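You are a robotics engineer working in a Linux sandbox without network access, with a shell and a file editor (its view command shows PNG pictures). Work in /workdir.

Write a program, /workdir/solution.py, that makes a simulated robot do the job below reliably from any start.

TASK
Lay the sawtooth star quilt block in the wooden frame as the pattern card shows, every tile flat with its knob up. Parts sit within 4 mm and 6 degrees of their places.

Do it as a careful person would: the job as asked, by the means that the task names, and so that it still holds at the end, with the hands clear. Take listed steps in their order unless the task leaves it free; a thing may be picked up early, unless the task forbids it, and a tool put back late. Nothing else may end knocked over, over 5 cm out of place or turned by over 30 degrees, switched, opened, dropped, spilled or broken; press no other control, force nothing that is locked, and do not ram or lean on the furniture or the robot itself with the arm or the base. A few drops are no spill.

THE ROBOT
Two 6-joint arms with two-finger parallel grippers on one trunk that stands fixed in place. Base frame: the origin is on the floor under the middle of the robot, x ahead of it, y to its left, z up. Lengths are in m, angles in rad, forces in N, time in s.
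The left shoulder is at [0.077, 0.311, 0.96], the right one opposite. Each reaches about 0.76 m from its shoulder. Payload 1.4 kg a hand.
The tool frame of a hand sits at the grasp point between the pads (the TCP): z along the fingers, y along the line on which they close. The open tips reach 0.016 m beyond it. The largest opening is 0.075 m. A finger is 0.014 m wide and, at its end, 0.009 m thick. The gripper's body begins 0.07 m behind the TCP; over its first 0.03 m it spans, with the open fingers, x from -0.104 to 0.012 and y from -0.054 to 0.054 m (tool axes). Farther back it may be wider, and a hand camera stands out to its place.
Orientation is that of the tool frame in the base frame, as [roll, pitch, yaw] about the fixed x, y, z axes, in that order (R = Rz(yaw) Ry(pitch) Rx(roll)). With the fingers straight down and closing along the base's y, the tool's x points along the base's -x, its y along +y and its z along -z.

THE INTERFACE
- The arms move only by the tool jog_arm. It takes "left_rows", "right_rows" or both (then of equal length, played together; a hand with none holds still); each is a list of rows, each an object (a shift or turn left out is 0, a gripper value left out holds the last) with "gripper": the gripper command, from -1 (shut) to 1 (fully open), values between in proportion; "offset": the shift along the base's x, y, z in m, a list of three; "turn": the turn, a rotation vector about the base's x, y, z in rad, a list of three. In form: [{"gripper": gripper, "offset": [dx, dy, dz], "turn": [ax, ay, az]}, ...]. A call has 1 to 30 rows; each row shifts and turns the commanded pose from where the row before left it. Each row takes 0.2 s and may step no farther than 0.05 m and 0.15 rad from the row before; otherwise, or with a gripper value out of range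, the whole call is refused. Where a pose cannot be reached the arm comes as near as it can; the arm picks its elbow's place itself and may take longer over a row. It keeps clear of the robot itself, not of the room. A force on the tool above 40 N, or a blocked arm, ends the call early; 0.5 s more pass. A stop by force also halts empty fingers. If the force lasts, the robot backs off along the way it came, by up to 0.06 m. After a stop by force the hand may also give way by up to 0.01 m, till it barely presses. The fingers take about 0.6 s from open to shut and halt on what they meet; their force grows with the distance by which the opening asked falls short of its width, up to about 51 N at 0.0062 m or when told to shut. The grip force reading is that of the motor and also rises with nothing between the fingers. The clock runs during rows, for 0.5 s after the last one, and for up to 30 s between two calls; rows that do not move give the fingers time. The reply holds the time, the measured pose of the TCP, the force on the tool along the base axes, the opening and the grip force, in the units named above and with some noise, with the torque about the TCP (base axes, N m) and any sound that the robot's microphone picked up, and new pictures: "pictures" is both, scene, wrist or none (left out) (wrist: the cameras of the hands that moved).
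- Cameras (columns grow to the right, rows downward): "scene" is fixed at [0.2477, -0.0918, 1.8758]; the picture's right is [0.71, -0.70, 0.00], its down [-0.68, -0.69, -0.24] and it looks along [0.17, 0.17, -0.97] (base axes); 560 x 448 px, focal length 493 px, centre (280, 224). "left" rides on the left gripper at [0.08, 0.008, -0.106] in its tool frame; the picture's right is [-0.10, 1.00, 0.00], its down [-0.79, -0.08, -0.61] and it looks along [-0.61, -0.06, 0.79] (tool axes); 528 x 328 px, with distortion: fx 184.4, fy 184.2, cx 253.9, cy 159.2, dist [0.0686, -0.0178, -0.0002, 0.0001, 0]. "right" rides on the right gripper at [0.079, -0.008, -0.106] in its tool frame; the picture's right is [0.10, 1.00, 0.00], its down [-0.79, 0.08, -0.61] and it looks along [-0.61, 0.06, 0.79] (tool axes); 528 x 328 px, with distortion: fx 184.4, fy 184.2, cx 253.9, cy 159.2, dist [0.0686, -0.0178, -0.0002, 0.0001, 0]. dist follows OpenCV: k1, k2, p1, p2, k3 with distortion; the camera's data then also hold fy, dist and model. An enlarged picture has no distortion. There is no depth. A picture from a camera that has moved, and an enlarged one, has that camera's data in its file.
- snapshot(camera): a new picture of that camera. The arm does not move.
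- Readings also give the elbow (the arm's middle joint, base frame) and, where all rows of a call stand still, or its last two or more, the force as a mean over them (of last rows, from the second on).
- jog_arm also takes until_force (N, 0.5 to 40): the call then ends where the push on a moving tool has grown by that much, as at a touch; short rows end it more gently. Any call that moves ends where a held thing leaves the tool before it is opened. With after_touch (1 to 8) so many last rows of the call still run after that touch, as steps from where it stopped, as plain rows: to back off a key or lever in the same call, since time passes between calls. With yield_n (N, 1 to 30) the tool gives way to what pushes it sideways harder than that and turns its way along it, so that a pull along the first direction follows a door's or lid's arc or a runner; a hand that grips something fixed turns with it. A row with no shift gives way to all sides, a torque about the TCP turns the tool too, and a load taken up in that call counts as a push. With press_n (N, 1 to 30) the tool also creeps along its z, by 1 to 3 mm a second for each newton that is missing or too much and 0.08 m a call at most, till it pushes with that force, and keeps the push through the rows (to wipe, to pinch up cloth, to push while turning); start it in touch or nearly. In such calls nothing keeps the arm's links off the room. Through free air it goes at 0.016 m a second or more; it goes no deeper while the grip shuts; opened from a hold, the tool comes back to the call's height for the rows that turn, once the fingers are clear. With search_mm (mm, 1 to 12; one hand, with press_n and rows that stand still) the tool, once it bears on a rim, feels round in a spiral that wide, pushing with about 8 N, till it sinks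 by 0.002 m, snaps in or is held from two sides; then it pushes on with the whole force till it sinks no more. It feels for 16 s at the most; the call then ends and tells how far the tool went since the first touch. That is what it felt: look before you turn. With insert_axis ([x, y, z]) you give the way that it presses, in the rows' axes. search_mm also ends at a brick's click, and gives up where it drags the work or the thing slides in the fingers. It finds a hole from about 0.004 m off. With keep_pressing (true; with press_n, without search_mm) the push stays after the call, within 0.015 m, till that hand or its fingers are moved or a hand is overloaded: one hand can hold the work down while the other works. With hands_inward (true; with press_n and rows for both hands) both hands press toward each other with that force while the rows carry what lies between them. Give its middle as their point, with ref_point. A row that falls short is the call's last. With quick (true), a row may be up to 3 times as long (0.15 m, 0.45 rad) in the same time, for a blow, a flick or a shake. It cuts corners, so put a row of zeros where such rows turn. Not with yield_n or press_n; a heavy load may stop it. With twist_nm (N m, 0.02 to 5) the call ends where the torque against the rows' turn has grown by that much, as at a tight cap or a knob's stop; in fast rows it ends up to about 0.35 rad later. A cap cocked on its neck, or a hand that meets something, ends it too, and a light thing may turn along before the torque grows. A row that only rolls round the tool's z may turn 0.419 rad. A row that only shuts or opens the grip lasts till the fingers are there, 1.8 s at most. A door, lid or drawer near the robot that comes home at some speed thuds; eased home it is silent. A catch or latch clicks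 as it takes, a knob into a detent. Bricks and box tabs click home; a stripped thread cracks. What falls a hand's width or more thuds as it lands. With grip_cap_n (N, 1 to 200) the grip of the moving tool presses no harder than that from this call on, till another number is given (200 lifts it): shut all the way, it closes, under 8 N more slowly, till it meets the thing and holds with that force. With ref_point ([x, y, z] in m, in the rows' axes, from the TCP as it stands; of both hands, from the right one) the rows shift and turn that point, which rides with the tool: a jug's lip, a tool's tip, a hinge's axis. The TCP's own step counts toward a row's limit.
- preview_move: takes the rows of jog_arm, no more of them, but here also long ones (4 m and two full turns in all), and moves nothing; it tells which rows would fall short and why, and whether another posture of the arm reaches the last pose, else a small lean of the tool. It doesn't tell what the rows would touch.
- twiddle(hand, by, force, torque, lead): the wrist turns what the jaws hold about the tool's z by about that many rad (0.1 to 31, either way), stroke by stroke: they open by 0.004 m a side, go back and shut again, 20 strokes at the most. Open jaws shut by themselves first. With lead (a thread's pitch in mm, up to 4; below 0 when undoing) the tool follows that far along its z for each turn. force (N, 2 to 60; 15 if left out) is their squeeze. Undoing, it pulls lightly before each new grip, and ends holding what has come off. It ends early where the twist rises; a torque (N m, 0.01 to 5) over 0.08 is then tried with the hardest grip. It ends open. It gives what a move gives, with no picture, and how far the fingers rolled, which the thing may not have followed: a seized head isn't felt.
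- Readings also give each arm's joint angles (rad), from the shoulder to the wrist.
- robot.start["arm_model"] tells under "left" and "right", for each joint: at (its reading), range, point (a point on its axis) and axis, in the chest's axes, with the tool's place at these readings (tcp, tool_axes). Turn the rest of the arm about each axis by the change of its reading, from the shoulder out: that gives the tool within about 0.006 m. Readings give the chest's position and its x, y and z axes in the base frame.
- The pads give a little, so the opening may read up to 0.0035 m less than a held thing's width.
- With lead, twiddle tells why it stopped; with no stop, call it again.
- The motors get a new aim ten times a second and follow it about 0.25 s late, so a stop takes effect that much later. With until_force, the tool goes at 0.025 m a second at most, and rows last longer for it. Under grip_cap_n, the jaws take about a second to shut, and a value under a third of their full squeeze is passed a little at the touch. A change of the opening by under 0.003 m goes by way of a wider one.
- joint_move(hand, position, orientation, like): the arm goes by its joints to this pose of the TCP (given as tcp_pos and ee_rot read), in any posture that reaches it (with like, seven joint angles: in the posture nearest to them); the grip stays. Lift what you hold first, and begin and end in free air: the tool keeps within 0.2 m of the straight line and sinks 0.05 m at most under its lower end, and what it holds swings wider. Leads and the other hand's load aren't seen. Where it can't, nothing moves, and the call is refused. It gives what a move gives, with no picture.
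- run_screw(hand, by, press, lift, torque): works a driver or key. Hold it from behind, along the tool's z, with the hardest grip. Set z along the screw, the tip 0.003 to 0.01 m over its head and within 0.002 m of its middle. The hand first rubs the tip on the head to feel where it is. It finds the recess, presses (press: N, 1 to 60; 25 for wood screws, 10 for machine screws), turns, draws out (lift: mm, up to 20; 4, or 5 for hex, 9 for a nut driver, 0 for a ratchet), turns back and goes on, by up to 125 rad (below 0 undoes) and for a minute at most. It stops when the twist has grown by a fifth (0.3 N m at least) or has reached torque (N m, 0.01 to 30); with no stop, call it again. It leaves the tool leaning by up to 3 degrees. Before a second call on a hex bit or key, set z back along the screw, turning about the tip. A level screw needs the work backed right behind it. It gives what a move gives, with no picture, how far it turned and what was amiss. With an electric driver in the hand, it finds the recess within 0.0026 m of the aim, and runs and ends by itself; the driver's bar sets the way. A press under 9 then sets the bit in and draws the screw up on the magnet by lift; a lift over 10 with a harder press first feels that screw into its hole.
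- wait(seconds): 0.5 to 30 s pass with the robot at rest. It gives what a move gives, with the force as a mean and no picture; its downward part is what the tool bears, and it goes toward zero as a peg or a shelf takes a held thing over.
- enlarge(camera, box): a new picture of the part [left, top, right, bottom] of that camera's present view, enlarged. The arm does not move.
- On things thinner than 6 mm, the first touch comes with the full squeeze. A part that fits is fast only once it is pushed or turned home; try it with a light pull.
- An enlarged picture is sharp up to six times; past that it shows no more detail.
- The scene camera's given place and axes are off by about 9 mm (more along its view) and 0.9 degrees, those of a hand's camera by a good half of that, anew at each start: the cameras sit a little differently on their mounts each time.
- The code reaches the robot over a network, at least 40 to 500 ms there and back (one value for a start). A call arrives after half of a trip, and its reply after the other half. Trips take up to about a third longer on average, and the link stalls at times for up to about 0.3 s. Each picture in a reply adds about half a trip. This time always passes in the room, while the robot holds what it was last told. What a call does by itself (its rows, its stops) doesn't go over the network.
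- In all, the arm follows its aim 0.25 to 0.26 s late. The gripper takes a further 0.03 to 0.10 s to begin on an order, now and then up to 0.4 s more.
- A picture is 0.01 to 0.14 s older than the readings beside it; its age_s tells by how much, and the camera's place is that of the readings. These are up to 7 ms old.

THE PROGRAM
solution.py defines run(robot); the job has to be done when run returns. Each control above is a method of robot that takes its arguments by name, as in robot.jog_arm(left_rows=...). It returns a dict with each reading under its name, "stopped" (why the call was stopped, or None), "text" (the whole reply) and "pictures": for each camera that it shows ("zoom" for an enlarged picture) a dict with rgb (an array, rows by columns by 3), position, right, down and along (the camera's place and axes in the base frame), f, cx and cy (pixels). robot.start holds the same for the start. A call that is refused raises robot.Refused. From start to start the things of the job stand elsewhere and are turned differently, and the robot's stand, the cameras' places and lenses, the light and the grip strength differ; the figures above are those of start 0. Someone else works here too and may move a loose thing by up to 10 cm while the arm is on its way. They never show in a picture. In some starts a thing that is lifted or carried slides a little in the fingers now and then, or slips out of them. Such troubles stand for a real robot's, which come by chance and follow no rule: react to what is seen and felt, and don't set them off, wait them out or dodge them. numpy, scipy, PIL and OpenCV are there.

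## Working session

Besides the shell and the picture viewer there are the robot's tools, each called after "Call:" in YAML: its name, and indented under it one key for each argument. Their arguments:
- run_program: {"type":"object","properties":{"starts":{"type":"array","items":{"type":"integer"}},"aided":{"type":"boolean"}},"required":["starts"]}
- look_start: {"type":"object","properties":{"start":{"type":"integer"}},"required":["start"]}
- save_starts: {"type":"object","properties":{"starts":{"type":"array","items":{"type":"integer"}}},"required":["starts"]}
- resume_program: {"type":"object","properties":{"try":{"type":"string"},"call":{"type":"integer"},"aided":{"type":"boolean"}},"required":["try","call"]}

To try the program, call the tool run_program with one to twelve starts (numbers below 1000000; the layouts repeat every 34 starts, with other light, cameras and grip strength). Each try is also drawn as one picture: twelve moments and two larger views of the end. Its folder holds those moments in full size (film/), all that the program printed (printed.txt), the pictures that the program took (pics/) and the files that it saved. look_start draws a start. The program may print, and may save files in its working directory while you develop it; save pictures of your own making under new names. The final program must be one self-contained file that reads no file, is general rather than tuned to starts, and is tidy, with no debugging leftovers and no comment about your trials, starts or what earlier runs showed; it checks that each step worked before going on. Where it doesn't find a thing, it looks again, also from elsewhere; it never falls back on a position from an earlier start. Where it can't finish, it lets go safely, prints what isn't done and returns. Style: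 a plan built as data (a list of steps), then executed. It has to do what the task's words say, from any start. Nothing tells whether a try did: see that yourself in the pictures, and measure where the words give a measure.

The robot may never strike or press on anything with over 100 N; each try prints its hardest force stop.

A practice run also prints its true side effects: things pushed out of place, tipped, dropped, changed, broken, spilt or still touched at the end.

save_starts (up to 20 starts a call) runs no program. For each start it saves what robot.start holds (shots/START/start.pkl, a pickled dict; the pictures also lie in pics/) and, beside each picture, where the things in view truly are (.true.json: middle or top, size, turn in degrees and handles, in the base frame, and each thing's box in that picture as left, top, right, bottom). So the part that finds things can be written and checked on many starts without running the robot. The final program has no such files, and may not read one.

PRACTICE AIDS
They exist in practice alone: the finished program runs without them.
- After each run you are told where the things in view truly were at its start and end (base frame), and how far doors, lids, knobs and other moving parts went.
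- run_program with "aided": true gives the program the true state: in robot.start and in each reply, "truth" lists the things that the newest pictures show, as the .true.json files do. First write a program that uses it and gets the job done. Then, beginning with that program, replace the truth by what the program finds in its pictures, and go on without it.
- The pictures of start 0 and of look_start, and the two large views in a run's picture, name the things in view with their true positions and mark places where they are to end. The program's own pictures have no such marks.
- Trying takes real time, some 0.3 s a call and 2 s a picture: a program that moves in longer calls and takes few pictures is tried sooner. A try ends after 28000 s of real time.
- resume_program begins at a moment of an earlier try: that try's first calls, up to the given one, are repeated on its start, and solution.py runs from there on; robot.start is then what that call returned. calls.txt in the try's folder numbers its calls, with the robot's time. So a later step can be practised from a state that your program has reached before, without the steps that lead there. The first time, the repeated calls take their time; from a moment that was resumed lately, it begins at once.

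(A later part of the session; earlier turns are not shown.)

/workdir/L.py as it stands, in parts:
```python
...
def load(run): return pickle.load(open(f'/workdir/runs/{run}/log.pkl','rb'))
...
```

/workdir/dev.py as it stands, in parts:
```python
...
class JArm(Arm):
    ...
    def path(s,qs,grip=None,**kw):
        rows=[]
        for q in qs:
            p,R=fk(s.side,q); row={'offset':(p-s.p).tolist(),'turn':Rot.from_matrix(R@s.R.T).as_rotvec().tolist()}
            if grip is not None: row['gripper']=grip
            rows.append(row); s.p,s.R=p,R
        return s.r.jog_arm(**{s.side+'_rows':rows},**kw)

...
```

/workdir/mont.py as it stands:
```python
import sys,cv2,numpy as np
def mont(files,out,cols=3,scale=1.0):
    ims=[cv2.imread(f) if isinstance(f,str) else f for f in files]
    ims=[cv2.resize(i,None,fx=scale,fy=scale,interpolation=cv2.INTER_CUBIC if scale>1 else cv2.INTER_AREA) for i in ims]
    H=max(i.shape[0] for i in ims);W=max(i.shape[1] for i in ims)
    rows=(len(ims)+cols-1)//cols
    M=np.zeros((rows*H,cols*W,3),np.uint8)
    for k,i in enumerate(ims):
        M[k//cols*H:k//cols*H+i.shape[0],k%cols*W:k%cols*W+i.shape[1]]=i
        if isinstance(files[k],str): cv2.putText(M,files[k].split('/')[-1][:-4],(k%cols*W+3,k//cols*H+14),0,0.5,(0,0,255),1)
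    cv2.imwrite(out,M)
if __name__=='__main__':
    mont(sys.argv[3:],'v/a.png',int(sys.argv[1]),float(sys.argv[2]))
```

```bash
cd /workdir && sed -n 1,330p src/f_job.py
```

```text
# ---------------------------------------------------------------- the job

CARRY_HEIGHT = 0.052        # over the board
LINE_UP_HEIGHT = 0.005      # of a tile over the frame's rim
MOVES_PER_SLOT, MOVES_TO_GATHER = 18, 50
DODGES = 0.0007 * np.array([[0, 0, 0], [1, 1, 0], [-1, -1, 0], [1, -1, 0]])    # for a tile that does not go in
# Places to look at: in the base frame for the frame; from the frame for the card and the tiles.
FRAME_LOOKOUTS = [(0.42, -0.03), (0.45, -0.2), (0.45, 0.15), (0.55, 0.0), (0.3, 0.0)]
CARD_LOOKOUTS = [(0.3, 0), (0.3, 0.15), (0.3, -0.15), (0.2, 0), (0.4, 0), (0.25, 0.35), (0.25, -0.35)]
TILE_LOOKOUTS = [(-0.08, 0.3), (0.17, 0.32), (0.2, 0.0), (-0.12, 0.0), (-0.08, -0.3), (0.17, -0.32)]
MORE_LOOKOUTS = [(x, y) for y in (-0.5, -0.18, 0.18, 0.5) for x in (-0.15, 0.05, 0.27)]


@contextmanager
def starting_afresh():
    """Report a trouble; the loop round this then goes on from whatever state things are in."""
    try:
        yield
    except Trouble as trouble:
        print(f"Trying again: {trouble}.")
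        dbg("TROUBLE", trouble)  #D


class Job:
    def __init__(self, robot):
        self.link, self.calibration = Link(robot), Calibration()
        self.arms = [Arm(self.link, side, self.calibration) for side in ROOTS]
        self.slots = block_slots()
        self.tiles = []         # the loose tiles that are known
        self.ground = []        # places where tiles have lain, so the table is there
        self.card = None
        self.doubted = []       # the slots whose tiles may have been pushed
        self.spoiled = []       # the arms and poses with which something has failed
        self.working = None     # the arm that is out over the table
        import debug; debug.CLOCK[0] = lambda: self.link.readings["time_s"]  #D

    # ------------------------------------------------------------ getting about

    @property
    def frame(self):
        return self.calibration.frame()

    def laid(self):
        return [slot for slot in self.slots if slot.laid is not None]

    def in_frame(self, pose):
        return abs(apply(inv(self.frame), pose[:3, 3])[:2]).max() < FRAME_OUTER

    def inside(self):
        """The loose tiles in the frame, the highest first."""
        return sorted((tile for tile in self.tiles if self.in_frame(tile.pose)), key=lambda tile: -tile.pose[2, 3])

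    def on_plate(self, pose):
        return apart(pose, self.frame) < 0.03 and tilt_of(pose) < 0.13

    def room(self, without=None):
        return self.room_with([tile for tile in self.tiles if tile is not without], self.spoiled)

    def room_with(self, tiles, spoiled=()):
        """The room as it would be with just these loose tiles."""
        poses = [tile.pose for tile in tiles] + [self.frame @ slot.laid for slot in self.laid()]
        return Room(self.frame, self.card, poses, spoiled)

    def go(self, arm, hand, width=None):
        """Travel to a pose, once the other arm is out of the way."""
        if self.working not in (arm, None):
            self.park(self.working)
        self.working = arm
        arm.travel(hand, self.frame[2, 3] + CARRY_HEIGHT, width)

    def park(self, arm):
        rest = forward(arm.side, [0.7 * OUTWARD[arm.side], 0.1, 1.75, 1.29, 0, 0])
        arm.travel(rest, self.frame[2, 3] + 2 * CARRY_HEIGHT)
        self.working = None if self.working is arm else self.working

    def look_over(self, place, standoff, arms=None, swing=0.0):
        """Point the camera of the better placed arm at a place, turned by swing from straight on."""
        back = make_pose(shift=(0, 0, -standoff))
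        hands = np.array([hand_pose(place, heading, lean) @ back for heading in HEADINGS
                          for lean in np.radians([0, 10, 20, 30, 40, 50])])
        options = []
        for arm in arms or self.arms:
            rolls = self.calibration.joints(arm.side, hands)[:, 5]
            costs = self.room().cost(arm, hands) + (rolls - swing) ** 2 + 0.3 * (arm is not self.working)
            options.append((costs.min(), arm, hands[costs.argmin()]))
        cost, arm, hand = min(options, key=lambda option: option[0])
        if not np.isfinite(cost):
            return self.look_over(place, standoff + 0.06, arms, swing) if standoff < 0.5 else None
        self.go(arm, hand, None if arm.tile else WIDEST)
        return arm

    # ------------------------------------------------------------ finding things

    def knobs(self, frame, but=None):
        return [apply(frame @ slot.laid, knob_body()) for slot in self.laid() if slot is not but]

    def sight_frame(self, arm, view, error, search=False):
        """The frame's pose as this picture shows it, or None. The calibration and the view learn from it."""
        guess = spot_frame(view, self.frame[2, 3]) if search else self.frame
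        loose = self.tiles + ([Tile(arm.tile.colour, view.hand @ arm.grip)] if arm.tile else [])
        bodies = [body for tile in loose if self.in_frame(tile.pose) for body in tile.bodies()]
        fit = fit_frame(view, guess, error, bodies + self.knobs(guess))
        spread = np.sqrt(np.diag(inv(fit.information)))
        dbg("frame", fit.support, fit.samples, 1000 * difference(fit.pose, self.frame), "sd", 1000 * spread)  #D
        if fit.support < 0.6 or fit.samples < 100 or tilt_of(fit.pose) > 0.15 or spread[3:].max() > 0.004:
            return None
        quarters = round((yaw_of(self.frame) - yaw_of(fit.pose)) / (np.pi / 2))
        fit.pose = fit.pose @ flat_pose((0, 0, 0), quarters * np.pi / 2)
        self.calibration.learn(arm.side, arm.joints, view, fit)
        change = arm.hand @ inv(view.hand)
        view.hand, view.camera = arm.hand, change @ view.camera
        return change @ fit.pose

    def sight_over_frame(self, arm):
        """A picture from close over the frame, and the frame's pose in it."""
        expected = inv(arm.hand) @ self.frame
        view = arm.look((0.008, 0, 0.026), 320)
        frame = self.sight_frame(arm, view, 0.007)
        if frame is None:
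            view = arm.look()
            frame = self.sight_frame(arm, view, 0.025)
        if frame is None:
            self.find_frame([arm])
        if frame is None or apart(frame, arm.hand @ expected) > 0.015:
            raise Trouble("the frame is not where it was")
        return view, frame

    def find_frame(self, arms=None):
        """Look for the frame where it was last seen, then all over the table."""
        for place in [self.frame[:2, 3], *FRAME_LOOKOUTS]:
            arm = self.look_over((*place, self.frame[2, 3]), 0.22, arms)
            if arm and self.sight_frame(arm, arm.look(), 0.02, search=True) is not None:
                return
        raise Trouble("the frame was not found")

    def calibrate(self, arm):
        """Learn where an arm's camera sits and how its readings err."""
        for place in FRAME_LOOKOUTS:
            if self.look_over((*place, self.frame[2, 3]), 0.22, [arm]) and arm.find_fingers():
                break
        else:
            raise Trouble(f"the {arm.side} camera does not make out its fingers")
        if self.sight_frame(arm, arm.look(), 0.02, search=True) is None:
            self.find_frame([arm])
        for standoff, swing in ((0.12, 1.2), (0.12, -1.2), (0.1, 0)):
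            self.look_over(self.frame[:3, 3], standoff, [arm], swing)
            view = arm.look_at(self.frame[:3, 3], 0.4)
            if self.sight_frame(arm, view, 0.02) is None:
                self.sight_frame(arm, arm.look(), 0.02, search=True)

    def read_card(self):
        for offset in CARD_LOOKOUTS:
            arm = self.look_over(self.frame[:3, 3] + (*offset, 0.08), 0.36)
            if not arm:
                continue
            wide = arm.look()
            for outline in many_coloured(wide)[:3]:
                ray = np.r_[(outline.mean(0) - wide.centre) / wide.f, 1]
                view = arm.look(apply(arm.mount, ray), 2.6 * np.ptp(outline, axis=0).max())
                for block in filter(None, (read_block(view, shape, self.slots) for shape in many_coloured(view))):
                    self.card, colours = block
                    for slot, colour in zip(self.slots, colours):
                        slot.colour = colour
                    dbg("card", self.card[:3, 3], self.card[:3, 2], view.camera[:3, 3], [c[0] for c in colours])  #D
                    return
        raise Trouble("the pattern card could not be read")

    def missing(self, colour):
        """How many tiles of a colour are neither laid nor known to lie about."""
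        wanted = sum(slot.colour == colour and slot.laid is None for slot in self.slots)
        return wanted - sum(tile.colour == colour for tile in self.tiles)

    def unknown_patches(self, view, colour):
        """Places with a patch of a colour that no known thing accounts for."""
        known = [tile.pose for tile in self.tiles if tile.colour == colour]
        known += [self.frame @ slot.laid for slot in self.laid() if slot.colour == colour]
        outline = OUTLINES[KIND_OF[colour]]
        bodies = [apply(pose, prism(outline * 1.35, -0.003, TILE_THICK + 0.003)) for pose in known]
        if colour == "yellow":
            sunflower = prism(ring(12)[:, :2] * (PLATE_HALF + 0.003), FRAME_TOP, FRAME_TOP + 0.001)
            bodies.append(apply(self.frame, sunflower))
        places = colour_patches(view, colour, self.frame[2, 3] + 0.005, view.covering(bodies))
        return [place for place in places
                if place[0] > 0.1 and reach_to(place) < 0.8 and apply(inv(self.card), place)[2] > -0.02]

    def sunk(self, pose):
        """Whether a loose tile may lie down between the frame's rim and its plate."""
        return self.in_frame(pose) and apart(pose, self.frame) > PLATE_HALF

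    def note_tile(self, view, colour, place):
        """Add the tile that a picture shows near place to the known ones."""
        fit = spot_tile(view, colour, place - UP * 0.005, 0.03, self.sunk(flat_pose(place)))
        height = fit.pose[2, 3] - self.frame[2, 3]
        dbg("spot", colour, fit.support, fit.samples, fit.pose[:3, 3] * 1000, np.degrees(tilt_of(fit.pose)), np.degrees(yaw_of(fit.pose)))  #D
        if fit.support < 0.45 or fit.samples < 45 or not -0.035 < height < 0.05:
            return
        if any(slot.colour == colour and apart(self.frame @ slot.laid, fit.pose) < 0.012 for slot in self.laid()):
            return
        self.tiles = [tile for tile in self.tiles if tile.colour != colour or apart(tile.pose, fit.pose) > 0.02]
        self.tiles.append(Tile(colour, fit.pose))
        self.ground.append(fit.pose[:2, 3])

    def scan(self, arm):
        """Look closely at whatever the arm's camera shows that may be an unknown tile."""
        wide, tried = arm.look(), []
        while True:
            places = [(colour, place) for colour in KIND_OF if self.missing(colour) > 0
                      for place in self.unknown_patches(wide, colour)
                      if norm(wide.local(place)) < 0.55 and all(norm(place - other) > 0.015 for other in tried)]
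            if not places:
                return
            place = min((place for _, place in places), key=lambda place: norm(wide.local(place)))
            view = arm.look_at(place, 0.26)
            tried.append(place)
            for colour, other in places:
                if other is place or view.sees(view.project(other + ring(6) * 0.035)[None]).all():
                    tried.append(other)
                    self.note_tile(view, colour, other)

    def survey(self, lookouts=TILE_LOOKOUTS):
        """Look over the table till all tiles are known."""
        for offset in lookouts:
            if all(self.missing(colour) <= 0 for colour in KIND_OF):
                return
            arm = self.look_over(self.frame[:3, 3] + (*offset, 0), 0.22)
            if arm:
                self.scan(arm)
        dbg("missing", [self.missing(colour) for colour in KIND_OF])  #D

    def search_near(self, place):
        """Find a tile again that is no longer where it was. On the sunflower, a yellow one makes no patch."""
        self.survey([place[:2] - self.frame[:2, 3]])
        arm = self.missing("yellow") > 0 and self.look_over(self.frame[:3, 3], 0.12)
        if arm:
            plate = apply(self.frame, UP * (FRAME_TOP + 0.005))
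            self.note_tile(arm.look_at(plate, 0.2), "yellow", plate)
        self.survey()

    def sight_tile(self, arm, tile, error):
        """Measure a loose tile anew; one that is gone is searched for.

        On the plate, whose height the same picture tells, the measure is exact."""
        view, frame = None, None
        if self.on_plate(tile.pose):
            view, frame = self.sight_over_frame(arm)
        view = view or arm.look_at(apply(tile.pose, UP * TILE_THICK), 0.17)
        near = [other for other in self.tiles if other is not tile and apart(other.pose, tile.pose) < 0.1]
        view.hidden = view.covering([body for other in near for body in other.bodies()])
        sunk = self.sunk(tile.pose)
        fit = fit_loose(view, tile.colour, [tile.pose], min(error, 0.008), slack_of(0.15, 0.2, 0.01, 0.01), sunk)
        if fit.support < 0.64:
            other = spot_tile(view, tile.colour, tile.pose[:3, 3], 0.03 + error, sunk)
            fit = other if other.support > fit.support + 0.05 else fit
        dbg("tile", tile.colour, fit.support, fit.samples, 1000 * difference(fit.pose, tile.pose))  #D
        if fit.support < 0.4 or fit.samples < 35:
            self.tiles.remove(tile)
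            self.search_near(tile.pose[:3, 3])
            raise Trouble(f"a {tile.colour} tile is not where it was")
        if frame is not None and self.on_plate(fit.pose):
            seat = inv(frame) @ fit.pose
            fit = fit_flat(view, tile.colour, frame @ flat_pose((*seat[:2, 3], FRAME_TOP), yaw_of(seat)), 0.003)
            dbg("plate", fit.support, fit.samples, 1000 * difference(inv(frame) @ fit.pose, seat))  #D
        tile.pose = min(Slot(tile.kind, fit.pose).turns(), key=lambda pose: norm(pose - tile.pose))

    # ------------------------------------------------------------ taking and setting down

    def free_spots(self, tile):
        """Places to set a tile down, the plate first, each with a cost.

        That is least close to the frame and out of the way to the tiles that lie far out."""
        frame, radius = self.frame, norm(OUTLINES[tile.kind], axis=1).max()
        ground = cv2.convexHull(np.float32([*self.ground, *square_outline(FRAME_OUTER, frame[:3, 3])]))
        taken = [underside(other.kind, other.pose) for other in self.tiles]
        taken.append(apply(frame, np.c_[square_outline(FRAME_OUTER), np.zeros(4)]))
        taken = [np.float32(outline[:, :2]) for outline in taken]
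        far = [other.pose[:3, 3] for other in self.tiles if other is not tile and reach_to(other.pose[:3, 3]) > FAR]
        spots = [(apply(frame, UP * FRAME_TOP), 0.0)]
        for x, y in product(np.arange(-0.21, 0.22, 0.03), np.arange(-0.39, 0.4, 0.03)):
            place = frame[:3, 3] + (x, y, 0)
            if (cv2.pointPolygonTest(ground, place[:2], False) > 0
                    and all(cv2.pointPolygonTest(outline, place[:2], True) < -radius - 0.01 for outline in taken)):
                outlying = abs(x - 0.02) + radius > 0.155 or abs(y) + radius > 0.32
                spots.append((place, 4 * outlying + 2 * any(norm(place - other) < 0.2 for other in far)))
        return spots

    def routes(self, tile, slot):
        """The routes of a tile into this slot or, if it is not due there, later into its own next one."""
        own = [other for other in self.slots if other.colour == tile.colour]
        inside = self.inside()
        due = slot in own and inside in ([], [tile])
        slot = slot if slot in own else min(own, key=lambda other: other.laid is not None)
        room = self.room(tile if tile in inside else None)
        return Routes(self.arms, room, slot, self.free_spots(tile), due, plate_free=not inside)

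    def way_cost(self, arm, tile, routes, hands):
        """The cost of a tile's whole way if an arm takes it in each of these poses."""
        return self.room(tile).cost(arm, hands) + routes.onward(arm, self.on_plate(tile.pose))

    def hover(self, arm, tile, poses_at, costs_at, width):
        """Bring the hand over the cheapest of the poses that it may take at a tile. Gives that pose's index."""
        for attempt in range(4):
            hands = poses_at(tile.pose)
            costs = costs_at(tile.pose) + min(attempt, 1) * norm(hands[..., :3, :3] - arm.hand[:3, :3], axis=(-1, -2))
            if not np.isfinite(costs.min()):
                raise Trouble(f"the {arm.side} arm cannot get at the {tile.colour} tile")
            choice = np.unravel_index(costs.argmin(), costs.shape)
            off = difference(run_up(hands[choice]), arm.hand)
            if attempt and norm(off[:3]) < 0.3 and norm(off[3:5]) < 0.014:
                dbg("grasp", arm.side, costs.min(), np.degrees(np.pi - tilt_of(inv(tile.pose) @ hands[choice])), arm.joints_for(hands[choice]))  #D
                return choice
            self.go(arm, run_up(hands[choice]), width)
            self.sight_tile(arm, tile, 0.015)
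        self.spoiled.append((arm, hands[choice]))
        raise Trouble(f"the {arm.side} hand does not come over the {tile.colour} tile")

    def straddle(self, arm, tile, grasp):
        """Bring the open fingers about a tile; grasp is their pose in the tile's axes.

        The hand is trimmed into place; on a stretched arm it slides in anew till it is near enough."""
        stretched = arm.joints_for(tile.pose @ grasp)[ELBOW] < STRETCHED
        across, along, _ = grasp[:3, 1]
        axes = (tile.pose @ flat_pose((0, 0, 0), np.arctan2(-across, along)))[:3, :3].T
        tolerances = [0.06, 0.1, 0.1, 0.003, 0.006, 0.0028] if stretched else [0.025, 0.08, 0.08, 0.002, 0.004, 0.0016]
        weights = block_diag(axes, axes) / np.array(tolerances)[:, None]
        allowance = UP * (-0.001 if stretched else 0.003)
        arm.slide(make_pose(shift=allowance) @ tile.pose @ grasp)
        for rounds_left in (3, 2, 1, 0):
            self.sight_tile(arm, tile, 0.005)
            error = difference(tile.pose @ grasp @ PAD, arm.hand @ PAD)
            dbg("pick error", stretched, norm(weights @ error), 1000 * axes @ error[:3], 1000 * axes @ error[3:])  #D
```

```bash
cd /workdir && cat L.py && python3 L.py 029_start55 3 1 0 1 2 3 4 7
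```

```text
"""log helpers"""
import pickle,glob,cv2,numpy as np
import quilt as Q
from quilt import *
from mont import mont
np.set_printoptions(precision=2,suppress=True,linewidth=200)
def load(run): return pickle.load(open(f'/workdir/runs/{run}/log.pkl','rb'))
def mkview(d):
    p=dict(d['picture']); p['rgb']=cv2.imdecode(p['png'],cv2.IMREAD_COLOR)
    v=View(p,d['camera'],d['hand']); v.hidden=v.covering([apply(d['hand'],b) for b in [*finger_bodies(d['width']),PALM]]); v.raw=p['rgb']; return v
def img(d,label=None):
    im=cv2.imdecode(d['picture']['png'],cv2.IMREAD_COLOR)[...,::-1].copy()
    if label is not None: cv2.putText(im,str(label),(4,16),0,0.6,(0,0,255),2)
    return im
def show(log,idx,cols=3,scale=1.0,out='v/a.png'):
    mont([cv2.resize(img(log['views'][i],i),(528,328)) for i in idx],out,cols,scale)
def draw(v,pose,edges,sc=2,im=None):
    if im is None: im=cv2.resize(v.raw[...,::-1].astype(np.uint8),None,fx=sc,fy=sc,interpolation=cv2.INTER_CUBIC)
    E=edges(apply(inv(pose),v.camera[:3,3]))
    for u,m in zip(v.project(apply(pose,E[:,:3])),E[:,9]): cv2.circle(im,tuple(np.round((u+.5)*sc-.5).astype(int).tolist()),1,[(255,255,0),(255,255,0),(0,255,0),(255,0,255),(0,0,255)][int(m)],-1)
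    return im
if __name__=='__main__':
    import sys
    show(load(sys.argv[1]),[int(a) for a in sys.argv[4:]],int(sys.argv[2]),float(sys.argv[3]))
```

View /workdir/v/a.png

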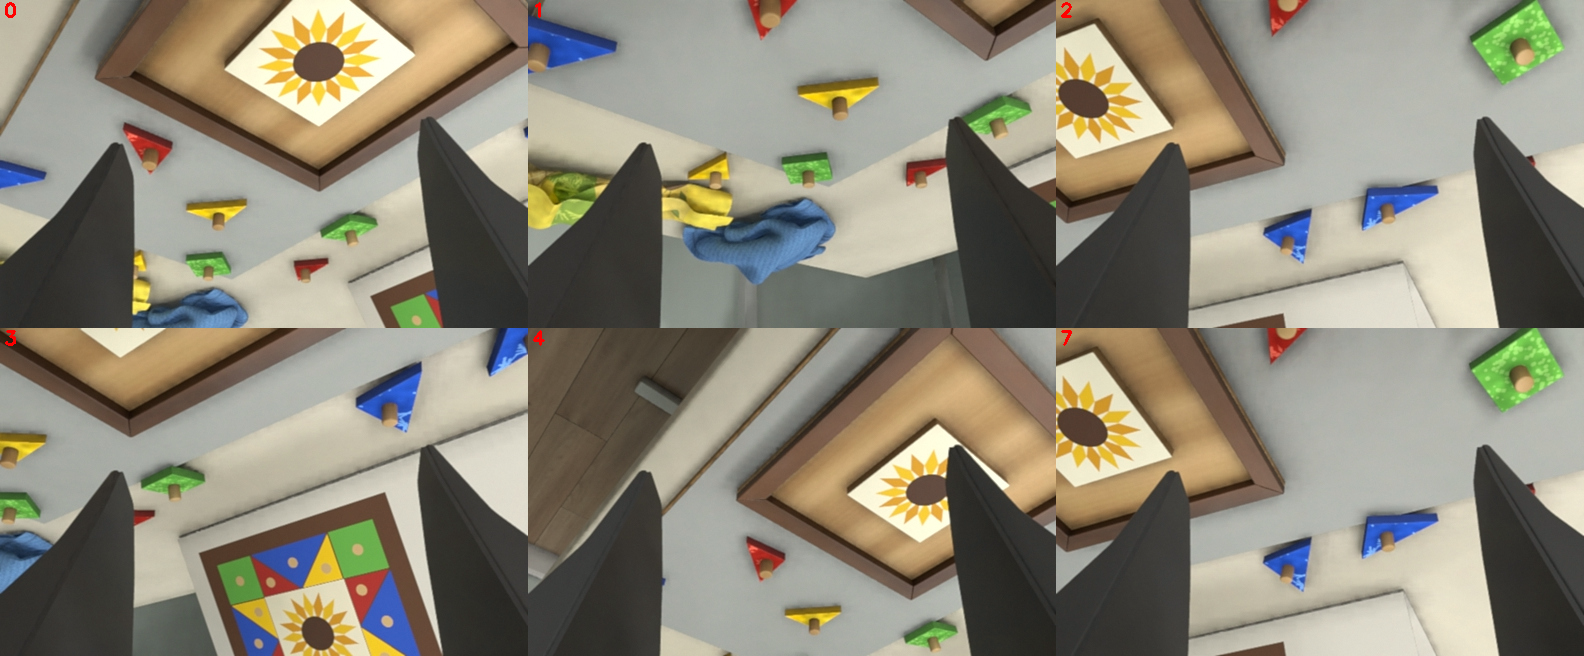

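```bash
cd /workdir && grep -h " fingers " runs/02[4-9]*/dbg.txt | grep -v TROUBLE | awk '{$1="";$2="";print}' | sort -u | head -80; ls shots | wc -l; ls shots | head -80 | tr '\n' ' '
```

```text
  fingers left 0.296 [ 0.11 -4.51 -1.5 ]
  fingers left 0.324 [-10.06 13.2 15.19]
  fingers left 0.324 [-2.97 9.47 2.98]
  fingers left 0.343 [ 4.38 -1.54 -8.44]
  fingers left 0.352 [ 2.79 -2.65 -5.7 ]
  fingers left 0.352 [-0.72 8.3 -0.23]
  fingers left 0.370 [ 1.89 -3.27 -4.38]
  fingers left 0.370 [-4.28 10.12 5.02]
  fingers left 0.380 [-3.06 9.56 3.62]
  fingers left 0.389 [ 2.13 -2.83 -3.24]
  fingers left 0.398 [ 1.4 7.18 -4.32]
  fingers left 0.454 [ 7.86 3.8 -15.13]
  fingers left 0.713 [ 4.61 -2.26 -8.66]
  fingers left 0.722 [-2.8 -4.62 -1.4 ]
  fingers left 0.759 [ 4.6 -2.29 -8.75]
  fingers left 0.787 [ 0.42 7.36 -1.61]
  fingers left 0.787 [ 10.09 2.62 -18.98]
  fingers left 0.787 [-3.36 -5.51 -3.33]
  fingers left 0.796 [ 10.09 2.62 -18.99]
  fingers left 0.796 [ 10.1 2.62 -19. ]
  fingers left 0.796 [-2.79 -4.61 -1.42]
  fingers left 0.796 [1.92 2.19 7.2 ]
  fingers left 0.806 [ 2.25 0.26 -3.32]
  fingers left 0.806 [-2.55 0.2 -1.66]
  fingers left 0.806 [-3.84 3.44 2.96]
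  fingers left 0.806 [-3.97 -1.25 2.97]
  fingers left 0.815 [-0.15 1.19 -0.69]
  fingers left 0.815 [-3.36 -5.5 -3.44]
  fingers left 0.824 [ 0.12 0.41 -1.15]
  fingers left 0.824 [-0.59 1.85 3.45]
  fingers left 0.824 [0.24 0.83 1.07]
  fingers left 0.824 [1.91 2.19 7.23]
  fingers left 0.824 [1.91 2.19 7.24]
  fingers left 0.833 [-4.14 -2.21 -2.17]
  fingers left 0.843 [-0.59 1.84 3.43]
  fingers left 0.843 [-1.84 0.27 -1.5 ]
  fingers left 0.843 [2.4 1.42 0.57]
  fingers left 0.852 [ 4.61 -2.28 -8.77]
  fingers left 0.870 [-6.4 1.07 -1.18]
  fingers left 0.880 [ 0.47 7.35 -1.73]
  fingers left 0.880 [-2.87 -5.13 0.22]
  fingers left 0.889 [ 5.3 6.28 -2.94]
  fingers left 0.889 [ 9.55 -0.68 -11.02]
  fingers left 0.889 [-2.78 -4.61 -1.43]
  fingers left 0.898 [ 2.04 -3.84 -12.13]
  fingers left 0.898 [-6.73 -2.09 2.52]
  fingers left 0.907 [-4.35 2.12 -9.04]
  fingers left 0.954 [1.94 2.18 7.17]
  fingers right 0.806 [ 2.23 -4.67 -8.07]
  fingers right 0.806 [ 7.93 -1.67 -9.33]
  fingers right 0.806 [-0.75 2.13 6.2 ]
  fingers right 0.815 [ 2.24 -4.68 -8.09]
  fingers right 0.843 [2.22 2.82 2.05]
  fingers right 0.852 [ 6.35 0.36 -7.65]
  fingers right 0.852 [ 7.35 0.52 -13.86]
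  fingers right 0.852 [0.12 2.43 3.17]
  fingers right 0.861 [ 3.94 -0.36 -4.56]
  fingers right 0.861 [-1.72 -2.7 -6.77]
  fingers right 0.870 [ 6.33 -1.04 -7.79]
  fingers right 0.870 [-1.55 -0.21 -7.59]
  fingers right 0.870 [-7.22 2.45 0.27]
  fingers right 0.880 [ 2.12 -0.88 -0.95]
  fingers right 0.880 [ 2.12 -0.89 -0.96]
  fingers right 0.889 [5.29 2.88 1.46]
  fingers right 0.898 [-7.31 2.36 10.19]
  fingers right 0.907 [ 4.89 -3.32 -7.04]
  fingers right 0.907 [-0.24 -1.48 6.4 ]
  fingers right 0.907 [-0.91 -1.06 3.82]
  fingers right 0.917 [ 3.38 2.66 -7.26]
  fingers right 0.917 [-3.93 -1.31 3.58]
  fingers right 0.944 [ 5.07 -0.38 -5.14]
  fingers right 0.954 [-9.76 5.76 -2.05]
  fingers right 0.963 [4.52 0.31 0.35]
34
0 1 10 11 12 13 14 15 16 17 18 19 2 20 21 22 23 24 25 26 27 28 29 3 30 31 32 33 4 5 6 7 8 9 
```

```bash
cd /workdir && sed -n 330,730p src/f_job.py
```

```text
            dbg("pick error", stretched, norm(weights @ error), 1000 * axes @ error[:3], 1000 * axes @ error[3:])  #D
            if norm(error[3:]) > 0.025:
                raise Trouble(f"the {tile.colour} tile has moved")
            if norm(weights @ error) < 1.4 or not rounds_left:
                return
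            if stretched:
                allowance = allowance + 0.5 * np.clip(error[3:], -0.005, 0.005)
                arm.slide(run_up(tile.pose @ grasp))
                arm.slide(make_pose(shift=allowance) @ tile.pose @ grasp)
            else:
                arm.trim(PAD, tile.pose @ grasp @ PAD, weights, 3)

    def take(self, arm, tile, grasps, costs_at):
        """Shut the fingers on a tile, in the cheapest of these grasps."""
        self.straddle(arm, tile, grasps[self.hover(arm, tile, lambda pose: pose @ grasps, costs_at, OPENING)])
        grip = inv(arm.hand) @ tile.pose
        arm.set_width(0.0)
        dbg("width", arm.width)  #D
        if not arm.gripping:
            self.spoiled.append((arm, arm.hand))
            self.back_off(arm)
            raise Trouble(f"the fingers missed a {tile.colour} tile")
        self.tiles.remove(tile)
        arm.tile, arm.grip = tile, grip

    def pick(self, arm, tile, routes):
        """Take a tile by its knob. Tells whether its pose in the fingers is known exactly."""
        self.take(arm, tile, GRASPS, lambda pose: self.way_cost(arm, tile, routes, pose @ GRASPS))
        dbg("unsqueezed", 1000 * difference(arm.grip, squeezed(arm.grip)))  #D
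        arm.grip = squeezed(arm.grip)
        exact = self.on_plate(tile.pose)
        if exact:
            fit = arm.sight_held(arm.look(apply(arm.grip, UP * TILE_THICK), 230))
            exact = fit.support > 0.4 and fit.samples > 35
            arm.grip = fit.pose if exact else arm.grip
        arm.slide(raised(arm.hand, HOVER))
        arm.check_grip()
        return exact

    def set_upright(self, tile):
        """Pinch a tile that has tipped over and put it down with its knob up. Tells whether an arm could."""
        grasps = pinches(tile.kind)
        costs = {arm: self.room(tile).cost(arm, tile.pose @ grasps).min() for arm in self.arms}
        arm = min(costs, key=costs.get)
        dbg("upright", tile.colour, 1000 * tile.pose[:3, 3], tile.pose[:3, 2], arm.side, costs[arm])  #D
        if not np.isfinite(costs[arm]):
            return False
        self.take(arm, tile, grasps, lambda pose: self.room(tile).cost(arm, pose @ grasps))
        arm.slide(raised(arm.hand, HOVER))
        self.let_go()
        return True

    def back_off(self, arm):
        """Open the fingers and lift them off the knob, or draw them out from under a pinched tile."""
        away = -arm.hand[:3, 2] if arm.pinching else UP
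        arm.set_width(OPENING * (0.7 if arm.pinching else 1))
        arm.tile = arm.grip = None
        arm.slide(make_pose(shift=away * (HOVER + 0.005)) @ arm.hand)

    def resting_place(self, arm, slot):
        """Where a held tile that cannot go into a slot is best set down."""
        if not arm.pinching:
            return self.routes(arm.tile, slot).destination(arm, False)[0]
        spots = self.free_spots(arm.tile)[1:]
        poses = np.array([[flat_pose(place, yaw) for yaw in HEADINGS] for place, _ in spots])
        poses = poses @ aslant(arm.tile.kind, arm.grip)
        costs = self.room().cost(arm, poses @ inv(arm.grip)) + [[extra] for _, extra in spots]
        dbg("aslant", costs.min(), 1000 * poses.reshape(-1, 4, 4)[costs.argmin()][:3, 3])  #D
        if not np.isfinite(costs.min()):
            raise Trouble("there is nowhere to put the tile")
        return poses.reshape(-1, 4, 4)[costs.argmin()]

    def set_down(self, arm, pose):
        """Put the held tile on the plate or on a free spot."""
        tile = arm.tile
        self.go(arm, raised(pose, 0.025) @ inv(arm.grip))
        arm.check_grip()
        if self.on_plate(pose):
            seat = inv(self.frame) @ pose
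            pose = self.sight_over_frame(arm)[1] @ seat
        arm.slide(raised(pose, 0.003) @ inv(arm.grip))
        tolerances = np.array([0.1, 0.1, 0.2, 0.008, 0.008, 0.002])
        arm.trim(arm.grip, raised(pose, 0.0015), np.diag(1 / tolerances), 2, free=False)
        arm.check_grip()
        held = arm.hand @ arm.grip
        dbg("set down", 1000 * difference(held, pose))  #D
        tile.pose = flat_pose((*held[:2, 3], pose[2, 3]), yaw_of(held))
        self.tiles.append(tile)
        self.back_off(arm)
        self.sight_tile(arm, tile, 0.008)

    def let_go(self, slot=None):
        """Put down a tile that is still held; one that has left the fingers is searched for."""
        for arm in self.arms:
            if arm.tile and arm.gripping:
                arm.tile.pose = arm.hand @ arm.grip
                self.set_down(arm, self.resting_place(arm, slot))
            elif arm.tile:
                place = (arm.hand @ arm.grip)[:3, 3]
                self.back_off(arm)
                self.search_near(place)

    def shove(self, tile, way):
        """Push a tile by its knob. Tells whether an arm could."""
        costs = self.room(tile).shove_costs(self.arms, tile.pose, way)
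        arm = min(costs, key=costs.get)
        dbg("shove", tile.colour, 1000 * tile.pose[:3, 3], {}, way, arm.side, costs[arm])  #D
        if not np.isfinite(costs[arm]):
            return False
        variant, lean = self.hover(arm, tile, lambda pose: shoves(arm, pose, way)[0],
                                   lambda pose: self.room(tile).shove_cost(arm, pose, way), 0.0)
        before = tile.pose
        start, touch, end = shoves(arm, before, way)[:, variant, lean]
        press = DRAW_PRESS if way == DRAW else 0.0
        for hand in start, raised(touch, -press), raised(end, -press):
            arm.slide(hand)
            dbg("stroke off", 1000 * (inv(flat_pose((0, 0, 0), arm.joints[0]))[:3, :3] @ difference(arm.hand @ make_pose(shift=(0, 0, 0.016)), hand @ make_pose(shift=(0, 0, 0.016)))[3:]), arm.joints[2])  #D
        arm.slide(raised(arm.hand, HOVER))
        tile.pose = nudged(before, difference(end, touch) * [0, 0, 0, 0.7, 0.7, 0])
        self.sight_tile(arm, tile, 0.015)
        dbg("SHOVED r", way, 1000 * norm((before[:3, 3] - ROOTS[arm.side])[:2]), 1000 * norm((tile.pose[:3, 3] - ROOTS[arm.side])[:2]), 1000 * difference(tile.pose, before))  #D
        stayed = apart(tile.pose, before) < 0.0045
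        tile.caught = stayed and (way == DRAW or tile.caught)
        if stayed and way != DRAW:
            self.spoiled.append((arm, touch))
        return True

    def best_shove(self, tile):
        """The shove that a tile needs before it can be grasped well, whatever else lies about; or None."""
        room = self.room_with([])
        cost = room.grasp_cost(self.arms, tile.pose)
        if (cost > EASY_GRASP and not tile.caught and reach_to(tile.pose[:3, 3]) > FAR
                and np.isfinite(min(room.shove_costs(self.arms, tile.pose, DRAW).values()))):
            return DRAW
        return room.sweep_side(self.arms, tile.pose) if cost > HARDEST_GRASP else None

    def in_the_way(self, tile, way):
        """The loose tiles that hinder a grasp or a shove of this one, the worst first."""
        def cost(*tiles):
            room = self.room_with(tiles)
            if way is None:
                return room.grasp_cost(self.arms, tile.pose)
            return min(room.shove_costs(self.arms, tile.pose, way).values())

        near = [other for other in self.tiles if other is not tile and apart(other.pose, tile.pose) < 0.25]
        if cost(*near) < min(cost() + 1.4, HARDEST_GRASP) or cost(*near) < EASY_GRASP + 1:
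            return []
        free, costs = cost(), {other: cost(other) for other in near}
        return sorted((other for other in near if costs[other] > free + 0.5), key=costs.get, reverse=True)

    # ------------------------------------------------------------ laying a tile in the frame

    def gaps(self, kind, pose):
        """The gaps that a tile at this pose in the frame leaves to what is about it."""
        outline = underside(kind, pose)[:, :2]
        others = [underside(slot.kind, slot.laid)[:, :2] for slot in self.laid() if apart(slot.laid, pose) < 0.075]
        to_rim = FRAME_INNER - (outline @ ring(4)[:, :2].T).max(0)
        return np.r_[to_rim, [gap(outline, other) for other in [square_outline(PLATE_HALF), *others]]]

    def roomiest(self, kind, pose):
        """The pose near this one that leaves the widest gaps."""
        def tightness(shift):
            gaps = self.gaps(kind, make_pose(shift=(*shift / 1000, 0)) @ pose)
            return np.log(np.exp(-gaps / 0.0005).sum()) + 0.15 * shift @ shift

        shift = minimize(tightness, np.zeros(2), method="Powell", options={"xtol": 0.02, "ftol": 0.001}).x
        return make_pose(shift=(*shift / 1000, 0)) @ pose

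    def line_up(self, arm, entry, dodge):
        """Bring the held tile to where the shoulder's arc leads it through entry, a pose in the frame's axes.

        Gives its height over entry."""
        kind = arm.tile.kind
        for _ in range(9):
            view, frame = self.sight_over_frame(arm)
            arm.check_grip(view)
            frame = frame @ make_pose(shift=dodge)
            goal, held = frame @ entry, arm.hand @ arm.grip
            arc = arm.jacobian(arm.grip)[:, SHOULDER]
            arc /= arc[5]
            height = held[2, 3] - goal[2, 3]
            arriving = nudged(held, -arc * height)
            off, ready = difference(goal, arriving), nudged(goal, arc * LINE_UP_HEIGHT)
            room = self.gaps(kind, inv(frame) @ arriving).min()
            lowest = underside(kind, inv(frame) @ held)[:, 2].min() - FRAME_TOP
            dbg("insert", "h", 1000 * height, 1000 * lowest, "off", 1000 * off, "room", 1000 * room)  #D
            if (height < 0.008 and norm(off[:2]) < 0.045 and norm(off[3:5]) < 0.0015
                    and room > self.gaps(kind, entry).min() - 0.00055):
                return height
            if lowest < 0.0015:
                arm.heave(LINE_UP_HEIGHT - lowest)
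            elif norm(off[3:5]) > 0.02 or norm(off[:3]) > 0.15:
                self.go(arm, raised(ready, 0.02) @ inv(arm.grip))
            elif height > 0.016 or norm(off[:2]) > 0.045 or abs(off[2]) > 0.06:
                arm.slide(raised(ready, 0.003) @ inv(arm.grip))
                continue
            along_arc = np.eye(3) - np.outer(arc[3:] - UP, UP)
            weights = block_diag(np.diag([1 / 0.022, 1 / 0.022, 1 / 0.011]), along_arc / [[0.0004], [0.0004], [0.002]])
            arm.trim(arm.grip, ready, weights)
        raise Trouble(f"the {arm.tile.colour} tile cannot be lined up")

    def sink(self, arm, height):
        """Lower the held tile, this high over the rim, into the frame. Gives the frame's pose once it is in."""
        for depth in (0.005, 0.008):
            arm.heave(-height - depth)
            frame = self.sight_over_frame(arm)[1]
            arm.check_grip()
            heights = underside(arm.tile.kind, inv(frame) @ arm.hand @ arm.grip)[:, 2] - FRAME_TOP
            dbg("sunk", 1000 * heights)  #D
            if heights.max() < -0.0012:
                return frame
            height = heights.mean()
        arm.heave(LINE_UP_HEIGHT - height)
        return None

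    def insert(self, arm, slot, goal):
        """Lay the held tile in its slot; goal is its pose there, in the frame's axes."""
        entry = raised(self.roomiest(slot.kind, goal), FRAME_TOP - FLOOR_TOP)
        dbg("entry", 1000 * difference(entry, goal)[3:5], 1000 * self.gaps(slot.kind, entry).min())  #D
        self.go(arm, self.frame @ raised(entry, 0.024) @ inv(arm.grip))
        for dodge in DODGES:
            frame = self.sink(arm, self.line_up(arm, entry, dodge))
            if frame is not None:
                break
            self.doubt(slot)
        else:
            self.spoiled.append((arm, arm.hand))
            raise Trouble(f"the {slot.colour} tile does not go in")
        snug = make_pose(shift=slot.snug + UP * 0.003) @ (goal if slot.snug.any() else self.roomiest(slot.kind, goal))
        tolerances = np.array([0.05, 0.05, 0.03, 0.0008, 0.0008, 0.002])
        arm.trim(arm.grip, frame @ snug, np.diag(1 / tolerances), 2, free=False)
        dbg("release", 1000 * difference(inv(frame) @ arm.hand @ arm.grip, goal))  #D
        slot.laid = make_pose(shift=slot.snug / 2) @ goal
        self.doubted.insert(0, slot)
        self.back_off(arm)
        if self.lies_right(slot, *self.sight_over_frame(arm)):
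            self.doubted.remove(slot)

    # ------------------------------------------------------------ checking laid tiles

    def doubt(self, slot):
        """Note that the tiles about a slot have to be looked at again."""
        self.doubted += [other for other in self.laid()
                         if apart(other.pose, slot.pose) < 0.07 and other not in self.doubted]

    def lies_right(self, slot, view, frame):
        """Whether a picture shows a slot's tile flat in its place; if so, its pose is noted."""
        hidden = view.covering(self.knobs(frame, slot))
        fit = fit_tile(view, slot.colour, frame @ slot.laid, 0.004, slack_of(0.1, 0.1, 0.004, 0.004), hidden, True)
        pose = inv(frame) @ fit.pose
        dbg("judge", slot.colour, fit.support, fit.samples, 1000 * slot.error(pose))  #D
        if fit.support < 0.45 or fit.samples < 40 or tilt_of(pose) > 0.08 or pose[2, 3] > FLOOR_TOP + 0.0045:
            return False
        flat = flat_pose((*pose[:2, 3], FLOOR_TOP), yaw_of(pose))
        fit = fit_flat(view, slot.colour, frame @ flat, 0.002, hidden, True)
        error = slot.error(inv(frame) @ fit.pose)
        dbg("laid", fit.support, 1000 * error[2:5])  #D
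        if fit.support < 0.4 or abs(error[2]) > 0.08 or norm(error[3:5]) > 0.0034:
            return False
        slot.laid = inv(frame) @ fit.pose
        return True

    def inspect(self):
        """Look at the doubted tiles, if need be from several sides; one that lies wrong counts as loose again."""
        sights = []
        while self.doubted:
            slot = self.doubted[0]
            right = any(self.lies_right(slot, *sight) for sight in sights[-2:])
            for standoff, swing in ((0.07, 0), (0.055, 0.8), (0.055, -0.8)):
                arm = not right and self.look_over(apply(self.frame, slot.pose[:3, 3]), standoff, swing=swing)
                if arm:
                    sights.append(self.sight_over_frame(arm))
                    right = self.lies_right(slot, *sights[-1])
            self.doubted.remove(slot)
            if not right:
                self.tiles.append(Tile(slot.colour, self.frame @ slot.laid))
                slot.laid = None
                self.doubt(slot)
                raise Trouble(f"a {slot.colour} tile does not lie right")

    # ------------------------------------------------------------ the steps of the plan

    def next_tiles(self, colour):
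        """The tiles to choose from for a slot of this colour; what lies loose in the frame goes first."""
        inside = sorted(self.inside(), key=lambda tile: tile.colour == colour and self.on_plate(tile.pose))
        if not inside and not any(tile.colour == colour for tile in self.tiles):
            self.survey(TILE_LOOKOUTS + MORE_LOOKOUTS)
        return inside[:1] or [tile for tile in self.tiles if tile.colour == colour]

    def best_arm(self, tile, routes):
        """The least cost of a tile's whole way, and the arm that then takes it first."""
        return min(((self.way_cost(arm, tile, routes, tile.pose @ GRASPS).min() + 0.3 * (arm is not self.working), arm)
                    for arm in self.arms), key=lambda option: option[0])

    def move(self, tile, slot, depth=2):
        """Take a tile one stage on: knob up, within reach, out of the way, onto the plate, or into the slot.

        What lies in its way is moved first, to this depth. Tells whether a hand could get at any."""
        if tipped(tile.pose) and self.set_upright(tile):
            return True
        way = None if self.in_frame(tile.pose) else self.best_shove(tile)
        if depth and any(self.move(other, slot, depth - 1) for other in self.in_the_way(tile, way)):
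            return True
        if way is not None and self.shove(tile, way):
            return True
        routes = self.routes(tile, slot)
        cost, arm = self.best_arm(tile, routes)
        dbg("choose", slot and slot.colour, slot and slot.pose[:2, 3] * 1000, cost, arm.side, tile.colour, tile.pose[:3, 3] * 1000)  #D
        if not np.isfinite(cost):
            return not self.in_frame(tile.pose) and any(self.shove(tile, side) for side in SWEEPS)
        pose, direct = routes.destination(arm, self.pick(arm, tile, routes))
        pose = self.frame @ inv(routes.room.frame) @ pose if direct or self.on_plate(pose) else pose
        dbg("destination", direct, pose[:3, 3] * 1000, arm.joints_for(pose @ inv(arm.grip)))  #D
        if direct:
            self.insert(arm, slot, inv(self.frame) @ pose)
        else:
            self.set_down(arm, pose)
        return True

    def advance(self, tiles, slot=None):
        """Move the handiest of these tiles; failing that, look at each anew. Tells whether a hand could get at any."""
        if len(tiles) > 1:
            routes = self.routes(tiles[0], slot)
            tiles = sorted(tiles, key=lambda tile: (self.best_arm(tile, routes)[0], reach_to(tile.pose[:3, 3])))
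        if any(self.move(tile, slot) for tile in tiles):
            return True
        for tile in tiles:
            arm = self.look_over(tile.pose[:3, 3], 0.08)
            if arm:
                self.sight_tile(arm, tile, 0.015)
            if self.move(tile, slot):
                return True
        return False

    def gather(self):
        """Bring in the tiles that lie far out, before knobs in the frame stand in the hand's way."""
        for _ in range(MOVES_TO_GATHER):
            with starting_afresh():
                self.let_go()
                full = Room(self.frame, self.card, [self.frame @ slot.pose for slot in self.slots], [])
                remote = [tile for tile in self.tiles if self.best_shove(tile) is not None
                          or full.grasp_cost(self.arms, tile.pose) > EASY_GRASP + 1]
                if not self.advance(self.inside()[:1] or remote):
                    return

    def lay(self, last):
        """Work till all slots up to this one are filled."""
        while True:
            slots = [slot for slot in self.slots[:self.slots.index(last) + 1]
                     if (slot.laid is None or slot in self.doubted) and slot.moves < MOVES_PER_SLOT]
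            if not slots:
                return
            if self.link.readings["time_s"] > TIME_LIMIT: return  #D
            slots[0].moves += 1
            with starting_afresh():
                self.let_go(slots[0])
                empty = [slot for slot in slots + self.slots if slot.laid is None]
                if not empty or self.doubted and not any(self.sunk(tile.pose) for tile in self.tiles):
                    self.inspect()
                elif not self.advance(self.next_tiles(empty[0].colour), empty[0]):
                    slots[0].moves += MOVES_PER_SLOT // 2
                    raise Trouble(f"no {empty[0].colour} tile was found that a hand can get at")

    def check_block(self):
        """Look over all laid tiles once more, and mend what is wrong."""
        self.doubted = self.laid()
        self.lay(self.slots[:LIMIT][-1])


def carry_out(step, *arguments):
    """Do a step of the plan, in up to three attempts. Tells whether it worked."""
    for _ in range(3):
        try:
            step(*arguments)
            return True
        except Trouble as trouble:
            print(f"Trouble: {trouble}.")
            dbg("TROUBLE", trouble)  #D
        finally:  #D
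            save()  #D
    return False


def run(robot):
    job = Job(robot)
    parking = [(job.park, arm) for arm in job.arms]
    plan = [*parking,
            *((job.calibrate, arm) for arm in job.arms),
            (job.read_card,),
            (job.survey,),
            (job.gather,),
            *((job.lay, slot) for slot in job.slots[:LIMIT]),
            (job.check_block,)]
    for step in plan:
        if not carry_out(*step):
            break
    for step in [(job.let_go,), *parking]:
        carry_out(*step)
    unsure = [f"{slot.colour or ''} {slot.kind}".strip() for slot in job.slots
              if slot.laid is None or slot in job.doubted]
    print(f"Not laid: {', '.join(unsure)}." if unsure else "The block is laid.")
```

```bash
cd /workdir && cat > t90.py <<'E'
"""collect finger views"""
from L import *
import re,os
out=[]
for r in sorted(glob.glob('runs/0[12]*_start*')):
    n=int(os.path.basename(r)[:3])
    if n<17 or not os.path.exists(r+'/log.pkl'): continue
    ls=[l.split() for l in open(r+'/dbg.txt') if ' fingers ' in l and 'TROUBLE' not in l and 'v' in l]
    ls=[l for l in ls if l[2]=='fingers']
    if not ls: continue
    log=load(os.path.basename(r))
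    for l in ls:
        i=int(l[1][1:]); d=log['views'][i]
        out.append((os.path.basename(r),i,l[3],float(l[4]),d))
    del log
pickle.dump(out,open('fingers.pkl','wb')); print(len(out), len({(o[0].split('start')[1],o[2]) for o in out}))
E
OMP_NUM_THREADS=1 python3 t90.py; cat src/b_things.py | sed -n 1,120p
```

```text
129 69
# ---------------------------------------------------------------- the things

# The frame's origin is the middle of its underside; a tile's is under its knob.
FRAME_OUTER, FRAME_INNER, PLATE_HALF = 0.108, 0.091, 0.0445
FLOOR_TOP, FRAME_TOP = 0.006, 0.015
PETAL_TIP, PETAL_WAIST, PETAL_HALF, DISC_RADIUS = 0.04115, 0.0265, 0.005, 0.0169
TILE_THICK, KNOB_TOP, KNOB_RADIUS = 0.009, 0.024, 0.00595
ROUNDING, KNOB_ROUNDING = 0.0008, 0.0016
OUTLINES = {
    "square": np.array([[-1, -1], [1, -1], [1, 1], [-1, 1]]) * 0.02213,
    "small": (np.array([[0, 0], [1, 0], [0, 1]]) - (1 - 0.5 ** 0.5)) * 0.0435,
    "large": (np.array([[-1, 0], [1, 0], [0, 1]]) - [0, 2 ** 0.5 - 1]) * 0.0441,
}
KIND_OF = {"green": "square", "red": "small", "yellow": "small", "blue": "large"}
CARD_BLOCK = 0.208      # the width of the block's picture on the card
CHANNEL = (PLATE_HALF + FRAME_INNER) / 2


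@dataclass(eq=False)
class Tile:
    """A loose tile."""
    colour: str
    pose: np.ndarray
    caught: bool = False    # whether it has not come along when drawn inward from here

    @property
    def kind(self):
        return KIND_OF[self.colour]

    def bodies(self):
        return [apply(self.pose, body) for body in (tile_body(self.kind), knob_body())]


@dataclass(eq=False)
class Slot:
    """A place in the block. All poses are in the frame's axes."""
    kind: str
    pose: np.ndarray
    snug: np.ndarray = None     # the push from there that leaves the next tiles most room
    colour: str = None
    laid: np.ndarray = None     # the pose of the tile that lies there
    moves: int = 0              # how many have been spent on filling it

    def turns(self):
        """The poses in which a tile fits."""
        number = 4 if self.kind == "square" else 1
        return [self.pose @ flat_pose((0, 0, 0), quarter * np.pi / 2) for quarter in range(number)]

    def error(self, pose):
        return min((difference(pose, right) for right in self.turns()), key=norm)


def block_slots():
    """The sixteen slots, in the order of laying: corners, star points, large triangles."""
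    inset = -OUTLINES["small"][0, 0] + 0.0011
    point = np.array([PLATE_HALF + inset, CHANNEL - OUTLINES["square"][2, 0] - inset + 0.0004])
    large = FRAME_INNER + OUTLINES["large"][0, 1] - 0.0013
    far_side = [("square", (CHANNEL, CHANNEL), 0, (0.0017, 0.0017)),
                ("small", point, -90, (-0.0012, 0.0026)),
                ("small", point * [1, -1], 0, (-0.0012, -0.0026)),
                ("large", (large, 0), 90, (0, 0))]
    sides = [flat_pose((0, 0, 0), quarter * np.pi / 2) for quarter in range(4)]
    return [Slot(kind, side @ flat_pose((*place, FLOOR_TOP), np.radians(yaw)), apply(side, (*snug, 0)))
            for kind, place, yaw, snug in far_side for side in sides]


def square_outline(half, middle=(0, 0, 0)):
    return np.sign(OUTLINES["square"]) * half + np.asarray(middle)[:2]


def underside(kind, pose):
    """The lower corners of a tile at this pose."""
    return apply(pose, tile_sides(kind)[0])


def tipped(pose):
    """Whether a tile at this pose has tipped over."""
    return tilt_of(pose) > 0.9


def gap(outline, other):
    """How far two convex outlines are apart; below zero, how far they overlap."""
    widest = -np.inf
    for first, second in ((outline, other), (other, outline)):
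        sides = np.roll(first, -1, 0) - first
        outs = sides[:, ::-1] * [1, -1] / norm(sides, axis=1)[:, None]
        widest = max(widest, ((second[None] - first[:, None]) * outs[:, None]).sum(2).min(1).max())
    return widest


def prism(outline, bottom, top):
    return np.vstack([np.c_[outline, np.full(len(outline), z)] for z in (bottom, top)])


def tile_body(kind):
    return prism(OUTLINES[kind], 0, TILE_THICK)


def knob_body():
    return prism(ring(16)[:, :2] * KNOB_RADIUS, TILE_THICK, KNOB_TOP)


# What a picture shows across an edge, going outward: any step, the first step after a plain face,
# a colour that fades to darker or paler, the end of a colour, or the same but good for a rough fit only.
STEP, FACE_ENDS, FADES, COLOUR_ENDS, ROUGH = range(5)


def edge(start, end, outward, number, mark):
    """Samples of a straight edge, one a row: point, tangent, outward direction and mark."""
    start, end = np.asarray(start, float), np.asarray(end, float)
    points = start + (end - start) * ((np.arange(number) + 1) / (number + 1))[:, None]
    return np.c_[points, np.tile(np.r_[end - start, outward, mark], (number, 1))]


def rounded(rows, first, second, eye, radius=ROUNDING):
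    """Move the samples of an edge between two faces to where eye sees it, since it is rounded."""
    axis = rows[:, :3] - radius * (first + second) / (1 + first @ second)
    rays = eye - axis
    outline = (rays @ first > 0) != (rays @ second > 0)
    normals = np.where(outline[:, None], np.cross(rows[:, 3:6], rays), first + second)
```

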